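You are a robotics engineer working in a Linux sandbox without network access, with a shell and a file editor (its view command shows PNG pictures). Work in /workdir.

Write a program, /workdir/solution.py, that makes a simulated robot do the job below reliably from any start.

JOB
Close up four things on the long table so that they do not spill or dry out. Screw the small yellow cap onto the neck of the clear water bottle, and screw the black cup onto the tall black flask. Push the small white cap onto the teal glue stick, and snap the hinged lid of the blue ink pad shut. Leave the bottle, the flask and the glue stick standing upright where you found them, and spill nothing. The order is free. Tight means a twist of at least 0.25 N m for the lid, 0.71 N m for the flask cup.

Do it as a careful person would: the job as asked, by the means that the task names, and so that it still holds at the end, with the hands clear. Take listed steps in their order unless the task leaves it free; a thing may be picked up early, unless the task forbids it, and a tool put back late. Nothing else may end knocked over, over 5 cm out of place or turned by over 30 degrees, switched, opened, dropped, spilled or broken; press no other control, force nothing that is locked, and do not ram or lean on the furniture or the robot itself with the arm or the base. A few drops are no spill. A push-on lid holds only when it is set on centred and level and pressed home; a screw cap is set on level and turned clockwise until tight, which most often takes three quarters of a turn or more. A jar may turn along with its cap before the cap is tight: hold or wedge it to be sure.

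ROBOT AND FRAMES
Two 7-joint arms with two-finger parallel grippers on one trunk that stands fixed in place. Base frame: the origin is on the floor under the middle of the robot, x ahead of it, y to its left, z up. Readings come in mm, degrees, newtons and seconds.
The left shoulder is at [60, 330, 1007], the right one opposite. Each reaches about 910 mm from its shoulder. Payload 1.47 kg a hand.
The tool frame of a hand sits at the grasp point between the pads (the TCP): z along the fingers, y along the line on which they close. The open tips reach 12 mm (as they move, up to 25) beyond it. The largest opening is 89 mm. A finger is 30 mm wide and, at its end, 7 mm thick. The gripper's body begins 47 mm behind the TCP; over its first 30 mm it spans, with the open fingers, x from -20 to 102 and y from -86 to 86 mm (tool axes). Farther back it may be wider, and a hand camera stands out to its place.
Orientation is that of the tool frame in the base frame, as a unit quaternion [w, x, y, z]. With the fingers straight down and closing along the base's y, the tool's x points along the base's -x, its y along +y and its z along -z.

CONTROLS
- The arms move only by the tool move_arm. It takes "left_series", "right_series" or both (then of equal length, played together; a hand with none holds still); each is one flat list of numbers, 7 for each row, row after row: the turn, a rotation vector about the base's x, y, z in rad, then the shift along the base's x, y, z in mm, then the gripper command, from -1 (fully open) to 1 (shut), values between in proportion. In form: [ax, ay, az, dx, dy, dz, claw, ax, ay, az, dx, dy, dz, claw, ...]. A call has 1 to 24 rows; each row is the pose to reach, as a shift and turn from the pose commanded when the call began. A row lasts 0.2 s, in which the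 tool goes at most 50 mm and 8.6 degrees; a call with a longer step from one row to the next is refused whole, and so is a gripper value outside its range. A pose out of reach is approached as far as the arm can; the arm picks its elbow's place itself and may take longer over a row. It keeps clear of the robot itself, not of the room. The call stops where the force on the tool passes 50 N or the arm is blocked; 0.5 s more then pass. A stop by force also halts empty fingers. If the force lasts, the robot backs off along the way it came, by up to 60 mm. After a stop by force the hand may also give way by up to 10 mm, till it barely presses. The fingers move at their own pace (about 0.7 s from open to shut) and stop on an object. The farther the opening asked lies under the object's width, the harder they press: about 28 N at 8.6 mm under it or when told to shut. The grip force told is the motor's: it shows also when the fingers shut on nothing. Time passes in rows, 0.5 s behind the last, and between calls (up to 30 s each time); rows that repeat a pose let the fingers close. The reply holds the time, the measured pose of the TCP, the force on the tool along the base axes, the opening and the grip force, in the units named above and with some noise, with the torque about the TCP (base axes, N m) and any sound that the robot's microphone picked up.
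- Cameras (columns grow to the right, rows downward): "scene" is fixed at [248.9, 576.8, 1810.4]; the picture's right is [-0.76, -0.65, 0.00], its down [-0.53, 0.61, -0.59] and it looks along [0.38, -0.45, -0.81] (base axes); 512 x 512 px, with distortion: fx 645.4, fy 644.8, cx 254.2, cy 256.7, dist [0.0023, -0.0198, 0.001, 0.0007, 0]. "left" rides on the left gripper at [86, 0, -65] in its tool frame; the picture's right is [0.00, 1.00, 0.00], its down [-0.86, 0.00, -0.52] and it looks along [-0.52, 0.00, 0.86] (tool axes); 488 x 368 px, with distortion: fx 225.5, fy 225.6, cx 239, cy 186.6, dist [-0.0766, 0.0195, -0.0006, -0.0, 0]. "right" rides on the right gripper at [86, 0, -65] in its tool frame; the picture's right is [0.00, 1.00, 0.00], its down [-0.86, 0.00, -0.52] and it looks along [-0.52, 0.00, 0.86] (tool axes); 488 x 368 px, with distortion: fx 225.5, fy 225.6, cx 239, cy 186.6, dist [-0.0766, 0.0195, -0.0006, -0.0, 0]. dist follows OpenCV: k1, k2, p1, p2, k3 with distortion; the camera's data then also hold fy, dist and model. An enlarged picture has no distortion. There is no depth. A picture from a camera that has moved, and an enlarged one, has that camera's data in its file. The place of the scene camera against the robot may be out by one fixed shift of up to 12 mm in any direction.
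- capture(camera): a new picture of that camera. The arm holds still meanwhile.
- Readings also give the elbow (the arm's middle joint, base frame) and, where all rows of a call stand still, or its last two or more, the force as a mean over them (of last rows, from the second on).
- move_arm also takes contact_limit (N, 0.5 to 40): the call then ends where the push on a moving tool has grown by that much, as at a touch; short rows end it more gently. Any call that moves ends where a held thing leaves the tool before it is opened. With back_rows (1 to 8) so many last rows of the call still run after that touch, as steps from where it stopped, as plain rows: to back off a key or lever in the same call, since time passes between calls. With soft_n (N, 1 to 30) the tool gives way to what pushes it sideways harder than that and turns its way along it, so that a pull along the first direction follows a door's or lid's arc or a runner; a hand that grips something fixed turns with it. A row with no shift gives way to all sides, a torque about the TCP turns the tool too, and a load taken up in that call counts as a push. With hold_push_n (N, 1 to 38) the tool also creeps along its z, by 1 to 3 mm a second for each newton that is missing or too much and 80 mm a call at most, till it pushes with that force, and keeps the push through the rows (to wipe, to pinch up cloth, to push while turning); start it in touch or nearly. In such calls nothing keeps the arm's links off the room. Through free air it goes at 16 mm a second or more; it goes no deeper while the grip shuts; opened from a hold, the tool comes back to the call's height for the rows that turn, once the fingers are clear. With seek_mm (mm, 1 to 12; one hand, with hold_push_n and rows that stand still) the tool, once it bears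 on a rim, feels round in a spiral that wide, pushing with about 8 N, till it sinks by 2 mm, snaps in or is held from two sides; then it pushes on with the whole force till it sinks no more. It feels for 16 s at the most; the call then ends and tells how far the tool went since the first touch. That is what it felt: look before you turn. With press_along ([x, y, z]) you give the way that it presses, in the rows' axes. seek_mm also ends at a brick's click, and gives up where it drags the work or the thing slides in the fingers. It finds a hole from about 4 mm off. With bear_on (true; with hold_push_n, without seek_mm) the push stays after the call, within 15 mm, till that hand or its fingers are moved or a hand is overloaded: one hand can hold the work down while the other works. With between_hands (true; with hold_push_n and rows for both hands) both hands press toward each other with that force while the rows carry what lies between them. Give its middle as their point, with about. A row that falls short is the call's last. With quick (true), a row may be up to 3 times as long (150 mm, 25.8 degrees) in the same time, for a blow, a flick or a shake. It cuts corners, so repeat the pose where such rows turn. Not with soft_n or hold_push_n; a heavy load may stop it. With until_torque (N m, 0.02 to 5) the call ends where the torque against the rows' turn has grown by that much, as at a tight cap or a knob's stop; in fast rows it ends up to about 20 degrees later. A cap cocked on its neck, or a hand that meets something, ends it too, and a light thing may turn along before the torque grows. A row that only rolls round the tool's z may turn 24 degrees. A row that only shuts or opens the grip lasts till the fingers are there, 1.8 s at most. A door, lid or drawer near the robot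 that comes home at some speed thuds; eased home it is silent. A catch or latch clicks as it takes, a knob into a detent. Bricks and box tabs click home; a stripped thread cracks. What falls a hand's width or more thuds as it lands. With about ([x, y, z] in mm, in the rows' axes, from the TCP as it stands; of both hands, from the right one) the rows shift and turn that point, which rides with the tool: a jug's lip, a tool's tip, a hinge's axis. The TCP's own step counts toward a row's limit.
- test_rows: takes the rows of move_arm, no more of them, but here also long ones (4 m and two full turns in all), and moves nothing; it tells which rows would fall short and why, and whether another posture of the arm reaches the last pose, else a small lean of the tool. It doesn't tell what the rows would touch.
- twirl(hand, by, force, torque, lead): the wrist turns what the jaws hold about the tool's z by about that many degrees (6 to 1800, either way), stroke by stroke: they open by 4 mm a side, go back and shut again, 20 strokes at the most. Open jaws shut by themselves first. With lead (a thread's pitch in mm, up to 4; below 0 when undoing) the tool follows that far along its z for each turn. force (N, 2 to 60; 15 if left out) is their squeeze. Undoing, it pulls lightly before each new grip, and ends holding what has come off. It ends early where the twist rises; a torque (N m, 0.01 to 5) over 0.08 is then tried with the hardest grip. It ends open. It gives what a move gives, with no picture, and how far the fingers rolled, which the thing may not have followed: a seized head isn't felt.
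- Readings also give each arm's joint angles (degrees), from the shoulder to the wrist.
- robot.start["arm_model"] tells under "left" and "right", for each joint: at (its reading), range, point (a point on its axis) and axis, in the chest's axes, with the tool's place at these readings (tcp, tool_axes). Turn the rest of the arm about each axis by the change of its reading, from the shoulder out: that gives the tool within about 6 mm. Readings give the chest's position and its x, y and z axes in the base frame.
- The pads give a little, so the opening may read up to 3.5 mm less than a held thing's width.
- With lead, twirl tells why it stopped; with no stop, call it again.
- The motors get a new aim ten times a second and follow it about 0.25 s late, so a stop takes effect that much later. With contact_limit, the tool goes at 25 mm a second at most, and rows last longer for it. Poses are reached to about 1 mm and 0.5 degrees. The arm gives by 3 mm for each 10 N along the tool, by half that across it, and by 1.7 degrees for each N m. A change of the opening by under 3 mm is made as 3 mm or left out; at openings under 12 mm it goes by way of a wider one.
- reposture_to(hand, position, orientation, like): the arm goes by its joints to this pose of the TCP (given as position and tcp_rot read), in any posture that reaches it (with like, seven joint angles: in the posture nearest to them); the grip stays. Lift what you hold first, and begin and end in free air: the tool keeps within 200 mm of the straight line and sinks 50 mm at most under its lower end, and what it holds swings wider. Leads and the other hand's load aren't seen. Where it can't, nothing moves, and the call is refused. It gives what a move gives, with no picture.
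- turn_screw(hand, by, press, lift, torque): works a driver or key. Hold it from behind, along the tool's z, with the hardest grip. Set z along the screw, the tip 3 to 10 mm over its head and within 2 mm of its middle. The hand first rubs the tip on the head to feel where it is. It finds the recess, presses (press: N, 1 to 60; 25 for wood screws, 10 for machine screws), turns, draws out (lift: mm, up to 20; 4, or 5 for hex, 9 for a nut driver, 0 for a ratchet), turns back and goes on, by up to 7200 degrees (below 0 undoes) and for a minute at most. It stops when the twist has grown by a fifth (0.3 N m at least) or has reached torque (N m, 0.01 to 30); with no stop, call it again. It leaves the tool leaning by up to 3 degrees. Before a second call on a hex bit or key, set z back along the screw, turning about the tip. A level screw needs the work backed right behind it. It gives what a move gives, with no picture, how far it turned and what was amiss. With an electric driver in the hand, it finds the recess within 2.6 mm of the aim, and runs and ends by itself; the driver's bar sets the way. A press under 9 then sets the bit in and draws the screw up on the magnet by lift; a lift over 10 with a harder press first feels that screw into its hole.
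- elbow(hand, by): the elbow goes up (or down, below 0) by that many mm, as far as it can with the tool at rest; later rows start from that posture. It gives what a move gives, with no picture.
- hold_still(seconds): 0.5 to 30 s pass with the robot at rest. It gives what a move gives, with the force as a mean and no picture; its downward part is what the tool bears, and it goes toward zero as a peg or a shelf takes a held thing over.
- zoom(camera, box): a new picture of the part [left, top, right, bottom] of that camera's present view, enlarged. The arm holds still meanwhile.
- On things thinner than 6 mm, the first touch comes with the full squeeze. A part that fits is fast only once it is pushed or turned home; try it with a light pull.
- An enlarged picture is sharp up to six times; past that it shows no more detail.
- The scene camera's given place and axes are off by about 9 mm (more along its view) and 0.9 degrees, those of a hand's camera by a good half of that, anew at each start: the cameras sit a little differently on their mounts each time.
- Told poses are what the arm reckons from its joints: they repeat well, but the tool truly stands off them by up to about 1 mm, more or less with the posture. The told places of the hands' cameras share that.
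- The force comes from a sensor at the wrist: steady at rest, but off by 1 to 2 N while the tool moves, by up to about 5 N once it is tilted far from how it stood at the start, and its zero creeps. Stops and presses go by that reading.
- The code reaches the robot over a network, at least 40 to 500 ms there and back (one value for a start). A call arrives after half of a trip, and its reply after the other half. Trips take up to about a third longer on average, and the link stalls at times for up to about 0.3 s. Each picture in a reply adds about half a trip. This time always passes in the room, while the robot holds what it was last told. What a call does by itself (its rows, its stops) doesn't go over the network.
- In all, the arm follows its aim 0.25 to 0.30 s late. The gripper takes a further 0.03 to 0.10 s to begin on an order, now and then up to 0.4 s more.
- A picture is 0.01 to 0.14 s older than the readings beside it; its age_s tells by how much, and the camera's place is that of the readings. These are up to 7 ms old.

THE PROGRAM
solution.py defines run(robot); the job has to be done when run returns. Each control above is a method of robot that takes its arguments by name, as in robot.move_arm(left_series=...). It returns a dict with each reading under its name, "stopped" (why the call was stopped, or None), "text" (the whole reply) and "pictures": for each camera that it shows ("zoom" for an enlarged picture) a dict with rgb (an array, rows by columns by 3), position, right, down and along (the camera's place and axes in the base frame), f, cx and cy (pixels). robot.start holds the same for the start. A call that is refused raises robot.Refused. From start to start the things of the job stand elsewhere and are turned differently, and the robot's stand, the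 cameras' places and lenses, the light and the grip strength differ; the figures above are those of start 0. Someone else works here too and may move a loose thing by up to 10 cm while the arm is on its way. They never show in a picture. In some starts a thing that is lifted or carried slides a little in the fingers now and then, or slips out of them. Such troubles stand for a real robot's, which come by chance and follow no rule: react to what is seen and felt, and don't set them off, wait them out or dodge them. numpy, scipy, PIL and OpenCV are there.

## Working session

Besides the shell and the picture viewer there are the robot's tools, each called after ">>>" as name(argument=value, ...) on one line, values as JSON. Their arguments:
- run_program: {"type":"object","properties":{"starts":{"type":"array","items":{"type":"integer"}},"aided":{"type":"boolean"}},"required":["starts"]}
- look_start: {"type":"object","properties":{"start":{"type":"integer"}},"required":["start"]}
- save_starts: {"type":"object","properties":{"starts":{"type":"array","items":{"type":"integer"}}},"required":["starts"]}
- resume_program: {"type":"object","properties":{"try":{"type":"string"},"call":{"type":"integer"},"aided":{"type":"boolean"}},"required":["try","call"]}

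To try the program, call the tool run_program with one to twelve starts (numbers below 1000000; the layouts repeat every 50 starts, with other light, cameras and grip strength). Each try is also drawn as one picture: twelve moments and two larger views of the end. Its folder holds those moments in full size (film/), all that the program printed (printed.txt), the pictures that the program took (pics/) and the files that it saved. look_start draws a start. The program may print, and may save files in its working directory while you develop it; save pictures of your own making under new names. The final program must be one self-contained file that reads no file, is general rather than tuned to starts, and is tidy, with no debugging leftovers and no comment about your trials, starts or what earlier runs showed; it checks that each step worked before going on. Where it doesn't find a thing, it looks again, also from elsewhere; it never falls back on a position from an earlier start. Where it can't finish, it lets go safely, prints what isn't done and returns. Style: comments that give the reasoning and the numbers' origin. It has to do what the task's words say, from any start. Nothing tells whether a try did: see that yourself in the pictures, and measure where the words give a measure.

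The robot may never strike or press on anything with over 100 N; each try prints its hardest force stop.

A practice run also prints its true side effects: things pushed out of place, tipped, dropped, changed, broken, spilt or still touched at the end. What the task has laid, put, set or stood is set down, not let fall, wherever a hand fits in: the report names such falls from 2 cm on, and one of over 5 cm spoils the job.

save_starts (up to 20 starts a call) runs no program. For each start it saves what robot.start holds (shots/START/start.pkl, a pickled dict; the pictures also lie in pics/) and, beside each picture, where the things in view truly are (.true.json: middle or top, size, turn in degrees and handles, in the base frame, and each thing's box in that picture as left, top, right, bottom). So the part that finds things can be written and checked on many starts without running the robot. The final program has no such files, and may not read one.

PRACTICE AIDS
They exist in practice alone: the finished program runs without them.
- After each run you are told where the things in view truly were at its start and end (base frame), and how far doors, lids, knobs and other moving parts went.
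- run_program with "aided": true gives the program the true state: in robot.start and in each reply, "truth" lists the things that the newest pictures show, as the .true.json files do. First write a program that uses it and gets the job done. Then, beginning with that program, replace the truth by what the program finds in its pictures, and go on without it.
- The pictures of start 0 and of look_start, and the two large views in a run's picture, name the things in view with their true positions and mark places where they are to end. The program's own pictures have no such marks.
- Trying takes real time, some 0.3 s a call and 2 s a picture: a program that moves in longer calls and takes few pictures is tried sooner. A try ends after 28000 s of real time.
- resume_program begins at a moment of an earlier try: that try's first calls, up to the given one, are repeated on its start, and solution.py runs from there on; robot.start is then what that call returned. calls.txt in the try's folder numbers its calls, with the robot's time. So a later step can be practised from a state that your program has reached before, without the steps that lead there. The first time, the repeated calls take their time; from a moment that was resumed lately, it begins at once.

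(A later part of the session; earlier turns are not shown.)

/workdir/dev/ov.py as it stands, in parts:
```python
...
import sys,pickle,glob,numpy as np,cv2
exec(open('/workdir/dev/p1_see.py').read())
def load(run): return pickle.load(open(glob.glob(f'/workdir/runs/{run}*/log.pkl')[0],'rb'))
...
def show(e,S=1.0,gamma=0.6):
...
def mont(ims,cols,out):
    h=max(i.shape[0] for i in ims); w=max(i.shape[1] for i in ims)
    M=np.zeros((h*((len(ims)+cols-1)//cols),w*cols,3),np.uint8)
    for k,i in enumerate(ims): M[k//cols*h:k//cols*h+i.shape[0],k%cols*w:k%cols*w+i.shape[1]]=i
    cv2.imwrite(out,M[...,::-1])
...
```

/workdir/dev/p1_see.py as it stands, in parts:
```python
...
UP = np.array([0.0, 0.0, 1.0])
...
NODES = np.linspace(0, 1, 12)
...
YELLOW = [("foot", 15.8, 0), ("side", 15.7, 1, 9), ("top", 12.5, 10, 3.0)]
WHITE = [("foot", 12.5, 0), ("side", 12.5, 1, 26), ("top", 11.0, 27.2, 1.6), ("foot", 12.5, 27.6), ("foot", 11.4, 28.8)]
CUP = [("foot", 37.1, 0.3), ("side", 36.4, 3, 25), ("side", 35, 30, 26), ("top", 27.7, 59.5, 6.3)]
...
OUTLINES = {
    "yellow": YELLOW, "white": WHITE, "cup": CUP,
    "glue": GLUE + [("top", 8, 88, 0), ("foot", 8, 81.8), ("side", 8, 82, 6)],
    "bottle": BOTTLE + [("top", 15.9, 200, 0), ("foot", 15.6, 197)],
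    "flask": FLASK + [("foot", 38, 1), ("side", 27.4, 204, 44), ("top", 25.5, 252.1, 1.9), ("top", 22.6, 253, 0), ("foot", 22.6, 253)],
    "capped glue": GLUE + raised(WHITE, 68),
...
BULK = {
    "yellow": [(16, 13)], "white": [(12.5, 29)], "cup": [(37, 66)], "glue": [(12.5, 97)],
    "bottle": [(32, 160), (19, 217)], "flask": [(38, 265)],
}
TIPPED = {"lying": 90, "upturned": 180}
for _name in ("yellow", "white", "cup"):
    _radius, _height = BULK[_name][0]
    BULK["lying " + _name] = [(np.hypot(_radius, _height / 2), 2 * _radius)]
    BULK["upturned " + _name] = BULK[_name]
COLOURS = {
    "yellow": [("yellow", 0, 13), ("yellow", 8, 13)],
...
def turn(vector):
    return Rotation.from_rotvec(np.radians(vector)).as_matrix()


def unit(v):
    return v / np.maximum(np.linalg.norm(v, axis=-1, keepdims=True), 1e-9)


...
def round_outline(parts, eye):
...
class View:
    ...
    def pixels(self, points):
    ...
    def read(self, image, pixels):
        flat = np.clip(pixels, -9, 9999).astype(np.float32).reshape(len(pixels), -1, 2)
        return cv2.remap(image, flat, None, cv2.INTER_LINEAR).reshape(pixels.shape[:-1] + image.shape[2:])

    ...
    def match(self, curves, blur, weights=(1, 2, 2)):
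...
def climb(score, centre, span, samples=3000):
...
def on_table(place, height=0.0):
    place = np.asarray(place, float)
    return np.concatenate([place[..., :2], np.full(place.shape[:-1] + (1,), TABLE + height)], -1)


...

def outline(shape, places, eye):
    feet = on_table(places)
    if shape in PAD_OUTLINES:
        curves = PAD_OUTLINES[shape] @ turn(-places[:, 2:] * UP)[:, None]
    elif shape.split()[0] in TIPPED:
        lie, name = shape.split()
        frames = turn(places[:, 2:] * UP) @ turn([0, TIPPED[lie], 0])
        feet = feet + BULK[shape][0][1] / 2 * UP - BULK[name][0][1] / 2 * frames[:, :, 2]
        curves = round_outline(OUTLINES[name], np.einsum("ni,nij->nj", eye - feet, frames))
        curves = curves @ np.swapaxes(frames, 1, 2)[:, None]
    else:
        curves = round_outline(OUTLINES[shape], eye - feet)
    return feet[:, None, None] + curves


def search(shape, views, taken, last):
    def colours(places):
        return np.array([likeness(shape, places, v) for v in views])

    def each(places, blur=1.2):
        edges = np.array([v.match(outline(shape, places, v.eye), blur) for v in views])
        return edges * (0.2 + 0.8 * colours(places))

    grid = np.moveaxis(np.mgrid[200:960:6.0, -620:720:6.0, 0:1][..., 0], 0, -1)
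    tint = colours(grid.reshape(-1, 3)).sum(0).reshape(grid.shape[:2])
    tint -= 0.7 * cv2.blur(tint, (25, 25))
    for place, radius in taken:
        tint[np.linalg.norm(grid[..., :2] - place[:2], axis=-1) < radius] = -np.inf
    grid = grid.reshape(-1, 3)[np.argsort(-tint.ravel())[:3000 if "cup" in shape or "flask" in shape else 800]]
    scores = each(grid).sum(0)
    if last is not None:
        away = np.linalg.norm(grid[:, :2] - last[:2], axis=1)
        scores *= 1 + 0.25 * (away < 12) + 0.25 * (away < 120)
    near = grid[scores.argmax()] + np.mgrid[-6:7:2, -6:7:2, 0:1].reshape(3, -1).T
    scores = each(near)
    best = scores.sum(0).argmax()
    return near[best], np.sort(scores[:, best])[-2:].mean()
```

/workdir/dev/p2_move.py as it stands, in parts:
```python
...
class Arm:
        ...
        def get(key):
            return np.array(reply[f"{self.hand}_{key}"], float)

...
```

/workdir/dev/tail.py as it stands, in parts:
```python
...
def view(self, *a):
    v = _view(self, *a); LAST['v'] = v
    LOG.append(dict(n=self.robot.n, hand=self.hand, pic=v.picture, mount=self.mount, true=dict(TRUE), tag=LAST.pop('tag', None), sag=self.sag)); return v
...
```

```bash
cd /workdir; for d in runs/026_*; do echo == $d; cut -c1-190 $d/printed.txt | grep -v "^ *$" | tail -n +3; done
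```

```text
== runs/026_start33
#8 t20 survey pad 0.68[622, -58] bottle 0.39(2) flask 0.40(2) glue 0.68(1) yellow 0.76[600, 422] cup 0.58[580, -300] white 0.61[580, 162]
yellow 0 l[-10.3, 58.0, 0.0] 30.621749272622004
  #13 l locate yellow q0.76 moved[-0.4, -4.0, 0.0] err[-0.4, -2.0] sag[1.1, -1.1, -0.5]
  #16 grip yellow gap 31.2 f25.7 F[0.0, -0.3, 0.2]
  #19 touch True at[589.9, 424.9, 747.3] F[-0.3, 0.1, 0.5]
   truth [591.0, 419.0, 726.0] 180 believed [590.1, 423.6, 0.0]
yellow 1 l[-10.3, 58.0, 0.0] 21.36919551869532
  #33 l locate lying yellow q0.38 moved[-2.6, -2.4, 1.2] err[-2.6, -2.4] sag[0.9, -1.0, -0.5]
  #38 grip yellow gap 31.2 f25.9 F[-0.3, -0.5, -0.1]
  #41 touch True at[581.4, 421.5, 750.7] F[-0.5, -0.4, 0.7]
   truth [541.0, 421.0, 726.0] 180 believed [581.2, 421.2, 0.0]
yellow 2 l[10.7, 58.0, 0.0] 17.4
  #55 l locate upturned yellow q0.79 moved[0.3, -0.6, 0.0] err[0.3, -0.6] sag[0.8, -0.6, -0.7]
  #58 grip yellow gap 31.6 f25.6 F[-0.4, -0.5, 0.0]
  #61 touch True at[531.6, 419.0, 749.3] F[-0.5, -0.3, 0.4]
   truth [512.0, 408.0, 736.0] 90 believed [530.8, 419.4, 0.0]
yellow 3 l[10.7, 58.0, 0.0] 17.584594571749992
  #75 l locate lying yellow q0.87 moved[-0.8, -0.5, -0.3] err[-0.8, -0.5] sag[0.7, -0.9, -0.9]
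  #78 grip yellow gap 31.2 f25.4 F[-0.5, -0.4, -0.2]
  #81 touch True at[501.9, 406.3, 749.0] F[-0.2, 0.1, 0.5]
  #82 move_arm stopped=None heard=thud
   truth [489.0, 405.0, 738.0] 0 believed [501.2, 406.2, 0.0]
white 0 l[22.1, 58.0, 0.0] 25.4
  #95 l locate white q0.72 moved[0.5, -2.6, 0.0] err[0.5, -0.6] sag[1.0, -0.9, -0.7]
  #100 grip white gap 24.4 f25.4 F[-0.4, -0.8, -0.2]
  #103 touch True at[570.6, 158.1, 749.5] F[-0.8, -0.4, 0.4]
   truth [554.0, 151.0, 732.0] 90 believed [569.7, 157.6, 0.0]
white 1 l[22.1, 58.0, 0.0] 25.80280218684277
  #117 l locate lying white q0.51 moved[0.0, -0.4, 0.2] err[0.0, -0.4] sag[0.7, -0.6, -0.3]
  #120 grip white gap 24.8 f26.0 F[-0.6, -0.9, -0.4]
  #123 touch True at[546.0, 147.6, 749.8] F[-0.2, -0.3, 0.3]
   truth [531.0, 142.0, 734.0] 180 believed [545.2, 147.7, 0.0]
white 2 l[-21.8, 58.0, 0.0] 17.4
  #137 l locate upturned white q0.50 moved[0.3, -0.1, 0.0] err[0.3, -0.1] sag[1.0, -1.2, -0.6]
  #142 grip white gap 24.0 f25.7 F[-0.3, -0.4, -0.4]
  #145 touch True at[521.9, 145.4, 749.7] F[-0.4, -0.2, 0.3]
  #146 move_arm stopped=None heard=thud
   truth [508.0, 152.0, 741.0] 89 believed [521.6, 145.4, 0.0]
white 3 l[-21.8, 58.0, 0.0] 17.417969277218866
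  #160 l locate lying white q0.13 moved[-1.2, 14.5, 22.7] err[-1.2, 14.5] sag[0.8, -1.2, -0.3]
Trouble: the white cap is not where it was
cup 0 r[23.3, 58.0, 0.0] 21.4
  #170 r locate cup q0.29 moved[-3.6, -3.7, 0.0] err[-3.6, -0.7] sag[0.8, 0.0, 0.3]
  #173 grip cup gap 73.6 f26.1 F[-0.2, 0.2, 0.9]
  #176 touch True at[571.4, -304.0, 774.2] F[0.2, 0.2, -0.2]
   truth [552.0, -320.0, 757.0] 90 believed [571.2, -304.3, 0.0]
cup 1 - None
Not done: the ink pad is not closed; the water bottle is not closed; the flask is not closed; the glue stick is not closed.
cpu 19
== runs/026_start6
#8 t20 survey pad 0.67[622, -12] bottle 0.31(4) flask 0.45(1) glue 0.67(3) yellow 0.81[604, 468] cup 0.56[580, -362] white 0.64[580, 206]
yellow 0 l[-25.8, 58.0, 0.0] 25.677192955100757
  #13 l locate yellow q0.83 moved[-2.8, -1.3, 0.0] err[1.2, -3.3] sag[0.9, -1.8, -1.2]
  #16 grip yellow gap 31.7 f27.8 F[-0.5, -0.4, -0.2]
  #19 touch True at[594.4, 471.9, 747.8] F[-0.6, -0.1, 0.3]
   truth [571.0, 487.0, 736.0] 90 believed [594.5, 472.1, 0.0]
yellow 1 l[-25.8, 58.0, 0.0] 25.968975013042563
  #33 l locate lying yellow q0.81 moved[1.4, -3.3, -0.4] err[1.4, -3.3] sag[0.8, -1.8, -0.8]
  #36 grip yellow gap 31.7 f28.1 F[-0.8, 0.1, -0.3]
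  #39 touch True at[562.2, 491.2, 748.3] F[-0.5, -0.1, 0.2]
   truth [546.0, 499.0, 726.0] 180 believed [561.2, 491.1, 0.0]
yellow 2 l[19.2, 58.0, 0.0] 17.4
  #53 l locate upturned yellow q0.81 moved[0.9, -3.3, 0.0] err[0.9, -3.3] sag[1.0, -1.0, -1.1]
  #56 grip yellow gap 31.2 f27.8 F[0.2, -1.2, 0.2]
  #59 touch True at[536.4, 495.3, 748.4] F[-0.6, 0.3, 0.0]
   truth [515.0, 491.0, 736.0] 90 believed [536.5, 495.3, 0.0]
yellow 3 l[19.2, 58.0, 0.0] 17.46226018227726
  #73 l locate lying yellow q0.85 moved[1.5, -3.5, -0.6] err[1.5, -3.5] sag[1.0, -1.1, -0.8]
  #77 grip yellow gap 31.2 f28.1 F[0.0, -0.5, 0.2]
  #80 touch True at[505.8, 487.7, 748.6] F[-0.8, 0.6, -0.3]
  #81 move_arm stopped=None heard=thud
   truth [493.0, 486.0, 738.0] 0 believed [504.9, 487.7, 0.0]
white 0 l[26.6, 58.0, 0.0] 25.4
  #94 l locate white q0.71 moved[0.8, 0.4, 0.0] err[0.8, -3.6] sag[0.6, -1.4, -0.9]
  #98 grip white gap 24.8 f28.0 F[0.0, -0.6, 0.2]
  #101 touch True at[571.5, 201.9, 749.1] F[-0.6, 0.2, 0.2]
   truth [556.0, 195.0, 732.0] 90 believed [571.0, 201.7, 0.0]
white 1 l[26.6, 58.0, 0.0] 25.762802933360103
  #115 l locate lying white q0.54 moved[0.6, -4.1, 0.5] err[0.6, -4.1] sag[0.9, -1.4, -1.1]
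  #118 grip white gap 24.0 f27.7 F[0.1, -0.6, 0.2]
  #121 touch True at[547.0, 190.8, 749.0] F[-0.6, 0.5, 0.6]
   truth [531.0, 187.0, 734.0] 180 believed [547.0, 190.3, 0.0]
white 2 l[-56.9, 58.0, 0.0] 25.4
  #135 l locate upturned white q0.51 moved[-0.2, -3.4, 0.0] err[-0.2, -3.4] sag[0.8, -2.2, -1.0]
  #139 grip white gap 24.8 f28.0 F[-1.3, 0.3, -0.4]
  #142 touch True at[525.0, 195.3, 748.1] F[0.0, 0.2, 0.1]
   truth [520.0, 211.0, 732.0] 90 believed [525.2, 195.2, 0.0]
white 3 l[-56.9, 58.0, 0.0] 25.87687082100272
  #156 l locate lying white q0.72 moved[0.2, -2.9, -0.1] err[0.2, -2.9] sag[0.6, -2.0, -0.8]
  #160 grip white gap 25.3 f27.7 F[-1.2, 0.2, -0.3]
  #163 touch True at[515.1, 219.6, 748.6] F[0.1, 0.0, 0.4]
   truth [506.0, 237.0, 734.0] 0 believed [515.3, 220.1, 0.0]
cup 0 r[-3.5, 58.0, 0.0] 17.4
  #177 r locate cup q0.47 moved[-0.9, 0.2, 0.0] err[-0.9, -0.8] sag[1.2, -0.3, 0.1]
  #180 grip cup gap 73.6 f27.9 F[0.4, 0.2, -0.3]
  #183 touch True at[569.9, -361.7, 768.2] F[0.0, 0.3, 1.3]
   truth [546.0, -370.0, 757.0] 90 believed [570.0, -361.6, 0.0]
cup 1 r[-3.5, 58.0, 0.0] 17.636819651878657
  #197 r locate lying cup q0.41 moved[0.2, -0.6, -0.5] err[0.2, -0.6] sag[1.2, -0.0, 0.1]
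  #200 grip cup gap 73.3 f27.7 F[1.1, 0.4, -0.1]
  #203 touch True at[536.0, -369.6, 767.2] F[0.0, 0.4, 0.7]
   truth [518.0, -368.0, 753.0] 180 believed [535.8, -370.0, 0.0]
cup 2 r[-4.8, 58.0, 0.0] 17.4
  #217 r locate upturned cup q0.48 moved[-0.3, 0.3, 0.0] err[-0.3, 0.3] sag[1.4, 0.2, 0.0]
  #220 grip cup gap 72.0 f28.3 F[0.7, 0.5, 0.0]
  #223 touch True at[508.0, -367.1, 768.4] F[0.1, -0.3, 1.4]
  #224 move_arm stopped=None heard=thud
   truth [498.0, -367.0, 757.0] 90 believed [508.0, -367.0, 0.0]
cup 3 - None
Not done: the ink pad is not closed; the water bottle is not closed; the flask is not closed; the glue stick is not closed.
cpu 20
```

```bash
cd /workdir; cat > /tmp/c.py <<'E'
import sys; sys.path.insert(0,'/workdir/dev')
from ov import *
ims=[]
for run in ('026_start6',):
  for e in load(run):
    t=e['tag']
    if t and t[0]=='lie' and (e['hand']=='left')==(t[1]!='cup'):
        tr=e['true'][t[1]]; v=View(e['pic'],e['mount']); p=v.pixels(np.array([tr['centre']]))[0].astype(int); im=show(e)
        h=170 if t[1]=='cup' else 80
        im=cv2.getRectSubPix(im,(2*h,2*h),tuple(map(float,p))); im=cv2.resize(im,(300,300),interpolation=cv2.INTER_CUBIC)
        cv2.putText(im,f"{t[1]} {tr['tilt']}",(4,14),0,0.5,(255,255,0),1); ims.append(im)
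for e in load('026_start6'):
    if e['n'] in (33,53,115,135,156,197,217): ims.append(cv2.resize(show(e),(300,226)))
mont(ims,6,'/tmp/h.png')
E
python /tmp/c.py
```

```text
(no output)
```

View /tmp/h.png

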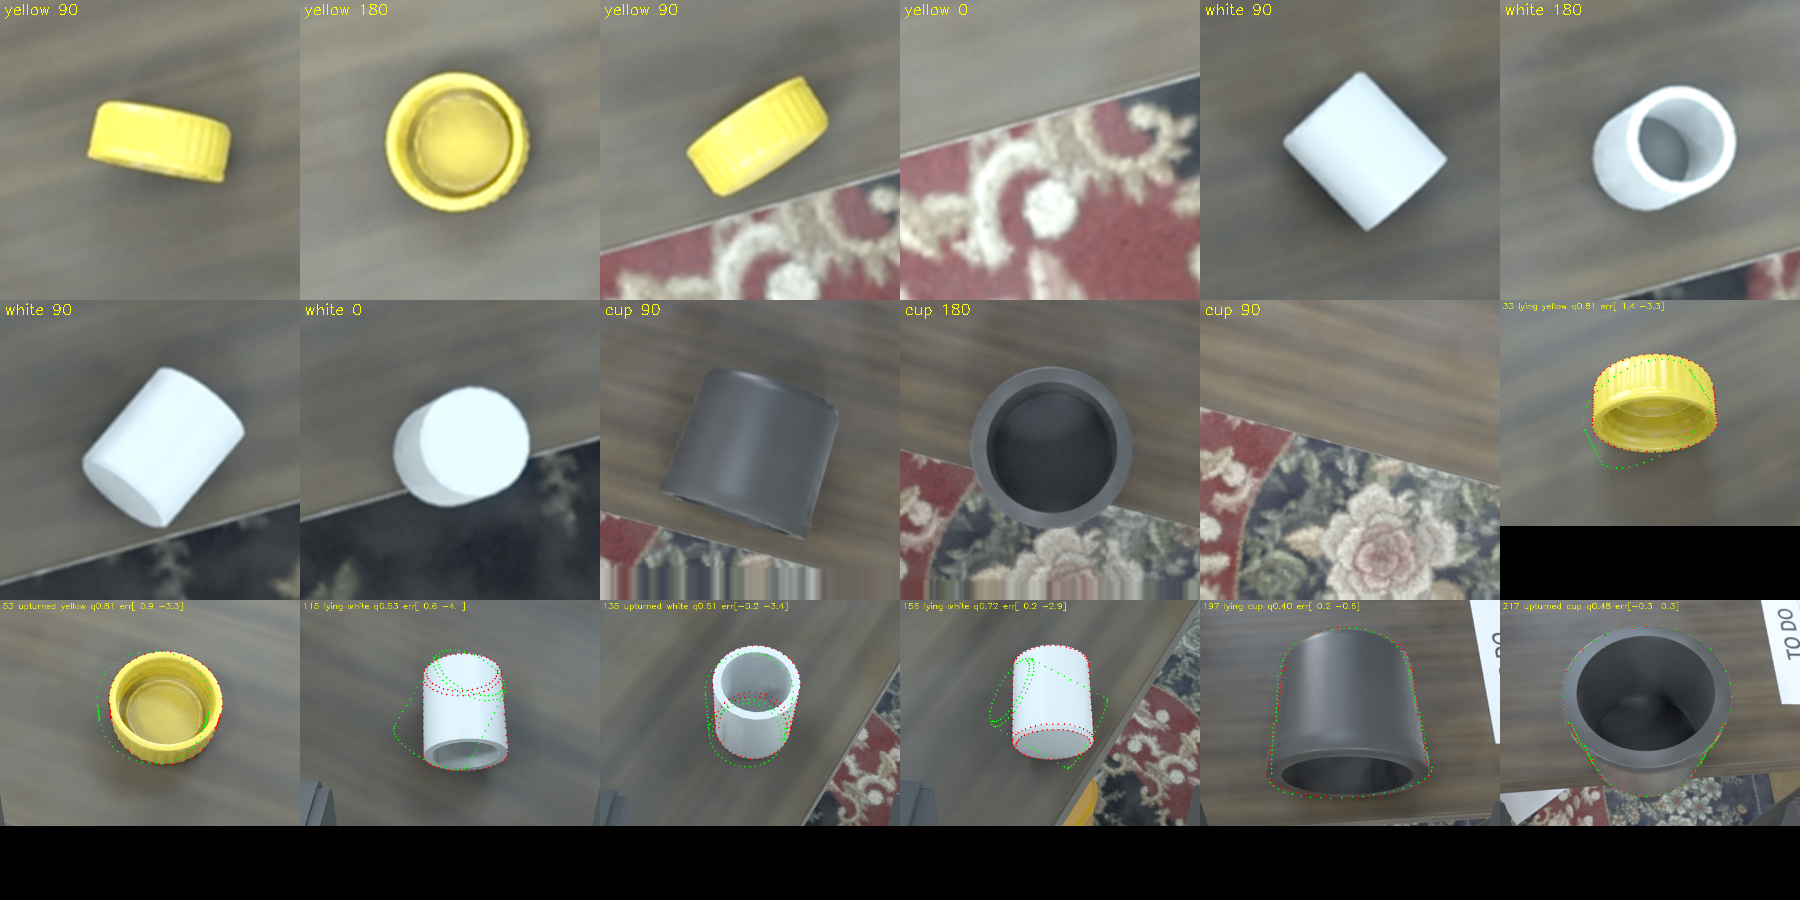

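```bash
cd /workdir; cat > /tmp/r.py <<'E'
import sys; sys.path.insert(0,'/workdir/dev')
from ov import *
OUTLINES['white']=WHITE[:3]
def ring(name,shape,place,r):
    lie=shape.split()[0]; fr=turn(place[2]*UP)@turn([0,TIPPED.get(lie,0),0]); h=BULK[name][0][1]
    c=on_table(place,BULK[shape][0][1]/2); out=[]
    a=np.pi*(NODES+np.arange(4)[:,None])/2
    for s in (-1,1):
        P=c+np.stack([r*np.cos(a),r*np.sin(a),0*a+s*h/2],-1)@fr.T; out.append((P,c+s*h/2*fr[:,2],s*fr[:,2]))
    return out
for run in ('026_start6','026_start33'):
  for e in load(run):
    t=e['tag']
    if not t or t[0] not in('lie','locate'): continue
    name=t[1]; tr=e['true'][name]
    if tr['centre'][0]<507: continue
    v=View(e['pic'],e['mount']); near=np.r_[tr['centre'][:2],0]+(6,-5,0); o=[]
    for shape in (name,'upturned '+name,'lying '+name):
        p,q=climb(lambda T,b:v.match(outline(shape,T,v.eye),b),near,[18,18,180*('lying' in shape)],6000); o.append((q,shape,p))
    q,shape,p=max(o,key=lambda x:x[0])
    R={'yellow':(11.5,12,12.5,13,13.5),'white':(9,9.5,10,10.5),'cup':(29,30,30.5,31,32)}[name]
    k=int(np.argmax([unit(v.eye-c)@n for _,c,n in ring(name,shape,p,1)])); _,c,n=ring(name,shape,p,1)[k]
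    print(run[-2:],e['n'],e['hand'][0],t[0][:3],name,tr['tilt'],'|',[round(float(x[0]),2) for x in o],shape.split()[0],(p[:2]-tr['centre'][:2]).round(0),'end','mt'[k],f"cos{unit(v.eye-c)@n:.2f}",[round(float(v.match(ring(name,shape,p,r)[k][0][None],1.2)[0]),2) for r in R])
E
python /tmp/r.py
```

```text
t6 13 l loc yellow 0 | [0.83, 0.61, 0.35] yellow [ 1. -3.] end t cos0.89 [0.06, 0.49, 0.63, 0.37, 0.21]
t6 25 l lie yellow 90 | [0.25, 0.25, 0.8] lying [ 2. -3.] end m cos0.05 [0.65, 0.66, 0.66, 0.66, 0.66]
t6 26 r lie yellow 90 | [0.0, 0.0, 0.0] yellow [ 11. -13.] end t cos0.57 [0.0, 0.0, 0.0, 0.0, 0.0]
t6 33 l loc yellow 90 | [0.25, 0.25, 0.81] lying [ 1. -3.] end m cos0.46 [0.04, 0.03, 0.1, 0.21, 0.24]
t6 45 l lie yellow 180 | [0.82, 0.85, 0.41] upturned [ 1. -3.] end m cos0.98 [0.42, 0.41, 0.41, 0.51, 0.57]
t6 46 r lie yellow 180 | [0.0, 0.0, 0.0] yellow [ 11. -13.] end t cos0.56 [0.0, 0.0, 0.0, 0.0, 0.0]
t6 53 l loc yellow 180 | [0.62, 0.81, 0.38] upturned [ 1. -3.] end m cos0.88 [0.18, 0.24, 0.19, 0.23, 0.48]
t6 65 l lie yellow 90 | [0.28, 0.28, 0.83] lying [ 2. -3.] end t cos0.09 [0.59, 0.61, 0.63, 0.64, 0.66]
t6 66 r lie yellow 90 | [0.0, 0.0, 0.0] yellow [ 11. -13.] end t cos0.57 [0.0, 0.0, 0.0, 0.0, 0.0]
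t6 73 l loc yellow 90 | [0.25, 0.25, 0.85] lying [ 2. -4.] end t cos0.45 [0.1, 0.29, 0.49, 0.58, 0.58]
t6 94 l loc white 0 | [0.77, 0.8, 0.28] upturned [ 0. -4.] end m cos0.87 [0.01, -0.02, -0.0, 0.05]
t6 107 l lie white 90 | [0.21, 0.21, 0.81] lying [-1. -3.] end t cos0.02 [0.84, 0.84, 0.83, 0.83]
t6 108 r lie white 90 | [0.21, 0.2, 0.8] lying [-0. -4.] end m cos0.44 [0.39, 0.48, 0.52, 0.51]
t6 115 l loc white 90 | [0.3, 0.31, 0.8] lying [-0. -4.] end t cos0.38 [0.21, 0.19, 0.22, 0.32]
t6 127 l lie white 180 | [0.84, 0.84, 0.35] upturned [-0. -2.] end m cos0.94 [0.3, 0.64, 0.83, 0.56]
t6 128 r lie white 180 | [0.83, 0.84, 0.82] upturned [-0. -4.] end m cos0.71 [0.47, 0.74, 0.76, 0.51]
t6 135 l loc white 180 | [0.65, 0.82, 0.33] upturned [-0. -3.] end m cos0.85 [0.12, 0.13, 0.77, 0.34]
t6 148 l lie white 90 | [0.27, 0.27, 0.83] lying [-0. -3.] end t cos0.25 [0.41, 0.49, 0.58, 0.66]
t6 149 r lie white 90 | [0.19, 0.18, 0.83] lying [ 0. -4.] end m cos0.51 [0.3, 0.4, 0.47, 0.47]
t6 156 l loc white 90 | [0.28, 0.28, 0.81] lying [ 0. -3.] end t cos0.41 [0.01, 0.01, 0.07, 0.22]
t6 177 r loc cup 0 | [0.47, 0.17, 0.26] cup [-1. -1.] end t cos0.86 [0.26, 0.22, 0.33, 0.42, 0.24]
t6 189 l lie cup 90 | [0.11, 0.11, 0.18] lying [-3. -1.] end m cos0.08 [0.08, 0.08, 0.1, 0.11, 0.1]
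t6 190 r lie cup 90 | [0.22, 0.15, 0.51] lying [ 0. -2.] end m cos0.04 [0.62, 0.61, 0.62, 0.62, 0.61]
t6 197 r loc cup 90 | [0.19, 0.13, 0.41] lying [ 0. -1.] end m cos0.28 [0.31, 0.59, 0.63, 0.51, 0.19]
t6 209 l lie cup 180 | [0.13, 0.17, 0.17] lying [-4.  3.] end t cos0.79 [0.1, 0.14, 0.18, 0.2, 0.16]
t6 210 r lie cup 180 | [0.37, 0.45, 0.23] upturned [ 0. -1.] end m cos1.00 [0.12, 0.71, 0.72, 0.38, 0.02]
t6 217 r loc cup 180 | [0.25, 0.48, 0.26] upturned [-0.  0.] end m cos0.83 [0.03, 0.65, 0.67, 0.25, 0.05]
33 13 l loc yellow 0 | [0.76, 0.46, 0.37] yellow [-0. -2.] end t cos0.90 [0.13, 0.53, 0.54, 0.35, 0.21]
33 25 l lie yellow 180 | [0.83, 0.85, 0.44] upturned [-1. -2.] end m cos0.98 [0.37, 0.37, 0.43, 0.53, 0.57]
33 26 r lie yellow 180 | [0.41, 0.43, 0.38] upturned [ 3. 12.] end m cos0.59 [-0.01, 0.03, 0.1, 0.17, 0.18]
33 33 l loc yellow 180 | [0.63, 0.73, 0.4] upturned [-0. -2.] end m cos0.90 [0.22, 0.29, 0.23, 0.25, 0.56]
33 47 l lie yellow 180 | [0.85, 0.88, 0.4] upturned [-2. -0.] end m cos0.99 [0.31, 0.41, 0.49, 0.66, 0.67]
33 48 r lie yellow 180 | [0.09, 0.08, 0.09] lying [  6. -17.] end m cos0.76 [0.02, 0.03, 0.04, 0.02, 0.02]
33 55 l loc yellow 180 | [0.6, 0.79, 0.39] upturned [ 0. -1.] end m cos0.90 [0.21, 0.25, 0.17, 0.25, 0.54]
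33 67 l lie yellow 90 | [0.25, 0.26, 0.8] lying [-2. -2.] end t cos0.07 [0.53, 0.55, 0.56, 0.57, 0.58]
33 68 r lie yellow 90 | [0.14, 0.14, 0.1] upturned [  2. -27.] end m cos0.62 [0.04, 0.01, 0.02, 0.04, 0.04]
33 75 l loc yellow 90 | [0.27, 0.24, 0.87] lying [-1. -1.] end t cos0.40 [0.18, 0.21, 0.44, 0.62, 0.62]
33 95 l loc white 0 | [0.78, 0.76, 0.27] white [ 1. -1.] end t cos0.89 [-0.03, 0.0, 0.01, -0.01]
33 109 l lie white 90 | [0.21, 0.22, 0.76] lying [-1. -1.] end t cos-0.01 [0.8, 0.8, 0.8, 0.79]
33 110 r lie white 90 | [0.18, 0.17, 0.74] lying [1. 9.] end m cos0.39 [0.4, 0.46, 0.5, 0.49]
33 117 l loc white 90 | [0.26, 0.26, 0.77] lying [ 0. -0.] end m cos0.36 [0.15, 0.38, 0.55, 0.42]
33 129 l lie white 180 | [0.83, 0.83, 0.39] upturned [-1. -2.] end m cos0.92 [0.34, 0.67, 0.81, 0.55]
33 130 r lie white 180 | [0.75, 0.77, 0.77] lying [ 2. 11.] end t cos0.66 [0.04, 0.05, 0.09, 0.17]
33 137 l loc white 180 | [0.67, 0.8, 0.3] upturned [ 0. -0.] end m cos0.88 [0.07, 0.13, 0.79, 0.27]
33 151 l lie white 89 | [0.09, 0.09, 0.19] lying [1. 9.] end t cos0.33 [-0.1, -0.09, -0.08, -0.07]
33 152 r lie white 89 | [0.13, 0.12, 0.19] lying [  4. -10.] end m cos0.64 [-0.01, 0.01, 0.02, 0.01]
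33 159 l loc white 89 | [0.08, 0.09, 0.25] lying [-6.  3.] end t cos0.06 [-0.03, -0.05, -0.01, 0.0]
33 170 r loc cup 0 | [0.29, 0.17, 0.24] cup [-4. -1.] end t cos0.86 [0.21, 0.29, 0.34, 0.37, 0.28]
33 182 l lie cup 90 | [0.18, 0.18, 0.46] lying [ 1. -4.] end t cos0.19 [0.37, 0.32, 0.3, 0.29, 0.26]
33 183 r lie cup 90 | [0.21, 0.16, 0.43] lying [1. 4.] end m cos0.14 [0.59, 0.61, 0.6, 0.57, 0.47]
```

```bash
cd /workdir; cat > /tmp/r.py <<'E'
import sys,time; sys.path.insert(0,'/workdir/dev')
from ov import *
for run in ('026_start6','026_start33'):
  L=[e for e in load(run) if e['tag'] and e['tag'][0]=='wide']
  for a,b in zip(L[::2],L[1::2]):
    name=a['tag'][1]; tr=a['true'][name]
    if tr['centre'][0]<510: continue
    V=[View(e['pic'],e['mount']) for e in (a,b)]
    taken=[(np.array(a['true'][n]['centre']),r) for n,r in (('flask',60),('bottle',45),('glue',25),('pad',55))]
    o=[]
    for shape in (name,'upturned '+name,'lying '+name):
        p,q=search(shape,V,taken,None); o.append(f"{q:.2f}({np.linalg.norm(p[:2]-tr['centre'][:2]):.0f})")
    print(run[-2:],name,tr['tilt'],o)
E
python /tmp/r.py
```

```text
Traceback (most recent call last):
  File "/tmp/r.py", line 9, in <module>
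    taken=[(np.array(a['true'][n]['centre']),r) for n,r in (('flask',60),('bottle',45),('glue',25),('pad',55))]
                     ~~~~~~~~~^^^
KeyError: 'pad'
```

```bash
cd /workdir; sed -i "s/('pad',55))\]/('pad',55)) if n in a['true']]/" /tmp/r.py; python /tmp/r.py
```

```text
t6 yellow 90 ['0.19(3)', '0.19(3)', '0.18(475)']
t6 yellow 180 ['0.40(2)', '0.40(2)', '0.19(484)']
t6 yellow 90 ['0.20(3)', '0.20(3)', '0.24(3)']
t6 white 90 ['0.26(3)', '0.24(7)', '0.28(4)']
t6 white 180 ['0.23(9)', '0.20(366)', '0.25(9)']
t6 white 90 ['0.29(4)', '0.25(5)', '0.17(2)']
t6 cup 90 ['0.21(485)', '0.20(478)', '0.25(4)']
t6 cup 180 ['0.31(6)', '0.28(4)', '0.15(7)']
33 yellow 180 ['0.41(1)', '0.43(1)', '0.20(5)']
33 yellow 180 ['0.43(1)', '0.43(1)', '0.19(834)']
33 yellow 90 ['0.21(0)', '0.21(0)', '0.31(0)']
33 white 90 ['0.35(3)', '0.21(373)', '0.19(5)']
33 white 180 ['0.28(8)', '0.21(398)', '0.23(4)']
33 cup 90 ['0.28(7)', '0.30(6)', '0.21(4)']
```

```bash
cd /workdir; python - <<'E'
def edit(p,pairs):
    s=open(p).read()
    for a,b in pairs:
        assert s.count(a)==1,(p,a,s.count(a)); s=s.replace(a,b)
    open(p,'w').write(s)
edit('dev/p1_see.py',[
('''TIPPED = {"lying": 90, "upturned": 180}
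for _name in ("yellow", "white", "cup"):
    _radius, _height = BULK[_name][0]
    BULK["lying " + _name] = [(np.hypot(_radius, _height / 2), 2 * _radius)]
    BULK["upturned " + _name] = BULK[_name]
''','''LIES = {"standing": 0, "lying": 90, "upturned": 180}
SILHOUETTES = {"yellow": YELLOW, "white": WHITE[:3], "cup": CUP}
BORES = {"white": 10.0, "cup": 30.3}
for _name in SILHOUETTES:
    _radius, _height = BULK[_name][0]
    BULK["lying " + _name] = [(np.hypot(_radius, _height / 2), 2 * _radius)]
    BULK["standing " + _name] = BULK["upturned " + _name] = BULK[_name]
'''),
('''def outline(shape, places, eye):
''','''def resting(shape, places):
    lie, name = shape.split()
    frames = turn(places[:, 2:] * UP) @ turn([0, LIES[lie], 0])
    return on_table(places, BULK[shape][0][1] / 2) - BULK[name][0][1] / 2 * frames[:, :, 2], frames


def placed(curves, origins, frames):
    return origins[:, None, None] + curves @ np.swapaxes(frames, 1, 2)[:, None]


def outline(shape, places, eye):
'''),
('''    elif shape.split()[0] in TIPPED:
        lie, name = shape.split()
        frames = turn(places[:, 2:] * UP) @ turn([0, TIPPED[lie], 0])
        feet = feet + BULK[shape][0][1] / 2 * UP - BULK[name][0][1] / 2 * frames[:, :, 2]
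        curves = round_outline(OUTLINES[name], np.einsum("ni,nij->nj", eye - feet, frames))
        curves = curves @ np.swapaxes(frames, 1, 2)[:, None]
''','''    elif shape.split()[0] in LIES:
        mouths, frames = resting(shape, places)
        curves = round_outline(SILHOUETTES[shape.split()[1]], np.einsum("ni,nij->nj", eye - mouths, frames))
        return placed(curves, mouths, frames)
'''),
('''def search(shape''','''def attitude(name, view, near):
    angles = np.pi / 2 * (np.arange(4)[:, None] + NODES)
    bore = BORES.get(name, 0) * np.stack([np.cos(angles), np.sin(angles), 0 * angles], -1)

    def fit(shape):
        def score(trials, blur):
            mouths, frames = resting(shape, trials)
            shown = (name in BORES) * ((unit(mouths - view.eye) * frames[:, :, 2]).sum(1) > 0.25)
            return (view.match(outline(shape, trials, view.eye), blur)
                    + 0.3 * shown * (view.match(placed(bore, mouths, frames), blur) - 0.35))

        for side in (0, 180) if "lying" in shape else (0,):
            place, quality = climb(score, near + (0, 0, side), [18, 18, 90 * ("lying" in shape)], 5000)
            yield quality, shape, place

    return sorted((found for lie in LIES for found in fit(f"{lie} {name}")), key=lambda found: -found[0])


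def search(shape'''),
])
E
cat > /tmp/r.py <<'E'
import sys; sys.path.insert(0,'/workdir/dev')
from ov import *
for run in ('026_start6','026_start33','023_start50','023_start51','022_start27','022_start41','022_start8','022_start45'):
  for e in load(run):
    t=e['tag']
    if not t or t[0] not in('locate',) or t[1] not in SILHOUETTES: continue
    name=t[1]; tr=e['true'].get(name,dict(centre=t[3],tilt=0))
    v=View(e['pic'],e['mount']); near=np.r_[tr['centre'][:2],20]+(6,-5,0)
    o=attitude(name,v,near)
    print(run[-2:],e['n'],name,tr['tilt'],round(t[3][2]),'|',' '.join(f"{s[:2]}{p[2]%360 if 'ly' in s else 0:.0f}:{q:.2f}" for q,s,p in o))
E
python /tmp/r.py
```

```text
t6 13 yellow 0 0 | st0:0.83 up0:0.61 ly339:0.35 ly148:0.34
t6 33 yellow 90 -26 | ly334:0.81 ly154:0.65 up0:0.26 st0:0.25
t6 53 yellow 180 0 | up0:0.81 st0:0.62 ly185:0.41 ly12:0.39
t6 73 yellow 90 199 | ly199:0.85 ly19:0.56 st0:0.26 up0:0.25
t6 94 white 0 0 | st0:0.77 up0:0.70 ly193:0.28 ly31:0.22
t6 115 white 90 27 | ly27:0.91 ly207:0.80 st0:0.30 up0:0.24
t6 135 white 180 0 | up0:0.93 st0:0.65 ly126:0.34 ly108:0.33
t6 156 white 90 123 | ly123:0.81 ly303:0.74 st0:0.28 up0:0.19
t6 177 cup 0 0 | st0:0.47 ly341:0.26 ly186:0.19 up0:0.11
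t6 197 cup 90 -4 | ly356:0.49 ly178:0.25 st0:0.19 up0:0.04
t6 217 cup 180 0 | up0:0.60 st0:0.25 ly265:0.24 ly24:0.23
33 13 yellow 0 0 | st0:0.76 up0:0.46 ly352:0.37 ly171:0.34
33 33 yellow 180 -10 | up0:0.73 st0:0.63 ly173:0.40 ly353:0.39
33 55 yellow 180 0 | up0:0.79 st0:0.60 ly14:0.39 ly197:0.39
33 75 yellow 90 191 | ly190:0.87 ly11:0.56 st0:0.27 up0:0.24
33 95 white 0 0 | st0:0.78 up0:0.65 ly190:0.25 ly298:0.20
33 117 white 90 22 | ly22:0.84 ly202:0.78 st0:0.26 up0:0.18
33 137 white 180 0 | up0:0.92 st0:0.67 ly147:0.31 ly28:0.19
33 159 white 89 158 | ly270:0.25 ly90:0.23 st0:0.08 up0:0.00
33 170 cup 0 0 | st0:0.29 ly36:0.24 ly206:0.17 up0:0.11
50 44 white 0 0 | st0:0.83 up0:0.71 ly171:0.17 ly107:0.17
50 105 yellow 0 0 | st0:0.84 up0:0.56 ly173:0.35 ly353:0.31
50 141 yellow 0 0 | st0:0.84 up0:0.54 ly177:0.34 ly358:0.32
50 221 cup 0 0 | st0:0.40 ly156:0.20 ly353:0.19 up0:0.09
50 252 cup 0 0 | st0:0.37 ly357:0.19 ly129:0.17 up0:0.06
51 42 white 0 0 | st0:0.81 up0:0.64 ly328:0.27 ly148:0.20
51 102 yellow 0 0 | st0:0.83 up0:0.61 ly204:0.33 ly27:0.32
51 143 yellow 0 0 | st0:0.84 up0:0.63 ly202:0.37 ly359:0.33
51 218 cup 0 0 | st0:0.53 ly193:0.20 ly11:0.18 up0:0.12
27 13 white 0 0 | st0:0.77 up0:0.47 ly354:0.25 ly159:0.19
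27 106 yellow 0 0 | st0:0.80 up0:0.48 ly181:0.33 ly29:0.30
27 204 cup 0 0 | st0:0.50 ly7:0.15 ly181:0.14 up0:0.10
41 69 yellow 0 0 | st0:0.80 up0:0.51 ly207:0.36 ly32:0.30
41 183 cup 0 0 | st0:0.47 ly359:0.15 ly205:0.14 up0:0.09
41 336 white 0 0 | st0:0.76 up0:0.70 ly348:0.21 ly169:0.18
t8 13 white 0 0 | st0:0.80 up0:0.63 ly0:0.20 ly191:0.18
t8 106 yellow 0 0 | st0:0.84 up0:0.57 ly183:0.34 ly7:0.31
t8 200 cup 0 0 | st0:0.51 ly3:0.15 ly183:0.14 up0:0.11
45 50 yellow 0 0 | st0:0.82 up0:0.56 ly348:0.34 ly196:0.33
45 128 cup 0 0 | st0:0.46 ly154:0.28 ly89:0.25 up0:0.16
45 230 white 0 0 | st0:0.82 up0:0.63 ly348:0.27 ly166:0.17
```

```bash
cd /workdir; grep -h -A1 " press " runs/02[023]_*/printed.txt | grep -B1 "shut pad" | grep press | awk '{printf "%.1f ", $3}'; echo; grep -h "STEP pad" runs/02[023]_*/printed.txt | awk '{printf "%s%s%s ", $6,$7,$8}'; echo; cat > /tmp/r.py <<'E'
import sys; sys.path.insert(0,'/workdir/dev')
from ov import *
import os
res={}
OUTLINES['glue top']=OUTLINES['glue']; OUTLINES['capped glue top']=OUTLINES['capped glue']
for run in sorted(glob.glob('/workdir/runs/02[23]_*')):
  for e in pickle.load(open(run+'/log.pkl','rb')):
    t=e['tag']
    if not t or t[0]!='locate' or t[1] in SILHOUETTES or 'side' in t[2]: continue
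    n=t[1]; v=View(e['pic'],e['mount']); w=(0.2,0,3) if n=='bottle' else (1,2,2)
    S=('pad','shut pad') if n=='pad' else (n+' top',f'capped {n} top')
    q=[climb(lambda T,b:v.match(outline(s,T,v.eye),b,w),t[3],[14,14,20*(n=='pad')])[1] for s in S]
    res.setdefault(t[2],[]).append(q)
for k,q in res.items(): q=np.array(q); print(k,len(q),'open',q[:,0].min().round(2),q[:,0].max().round(2),'closed',q[:,1].min().round(2),q[:,1].max().round(2),'diff',(q[:,1]-q[:,0]).min().round(2),(q[:,1]-q[:,0]).max().round(2))
E
python /tmp/r.py
```

```text
0.0 0.0 0.0 761.5 756.1 761.9 758.5 762.9 756.3 763.1 758.5 762.0 758.4 759.6 762.5 762.1 761.9 760.2 754.8 
r[59.8,18.0,-90.0] r[59.6,0.0,0.0] r[35.2,0.0,0.0] l[-24.8,0.0,0.0] r[21.5,0.0,0.0] l[-30.9,18.0,0.0] l[-68.0,32.0,90.0] l[-31.0,18.0,0.0] r[21.6,0.0,0.0] r[-6.1,18.0,0.0] l[-31.0,18.0,90.0] r[23.8,18.0,0.0] l[-34.7,18.0,90.0] l[-29.1,18.0,0.0] l[-40.1,0.0,0.0] r[27.9,0.0,0.0] r[19.8,18.0,0.0] l[-28.9,18.0,0.0] l[-31.2,18.0,0.0] l[1.0,18.0,0.0] l[-38.1,18.0,90.0] 
glue 17 open 0.62 0.83 closed 0.21 0.35 diff -0.61 -0.38
capped glue 16 open 0.2 0.44 closed 0.53 0.84 diff 0.21 0.62
pad 16 open 0.35 0.5 closed 0.31 0.58 diff -0.11 0.11
shut pad 16 open 0.23 0.44 closed 0.61 0.86 diff 0.22 0.57
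bottle top 30 open 0.54 0.84 closed 0.32 0.42 diff -0.48 -0.21
capped bottle top 15 open 0.46 0.59 closed 0.53 0.78 diff -0.05 0.3
flask top 32 open 0.43 0.69 closed 0.2 0.26 diff -0.46 -0.2
capped flask top 18 open 0.1 0.17 closed 0.42 0.65 diff 0.28 0.52
```

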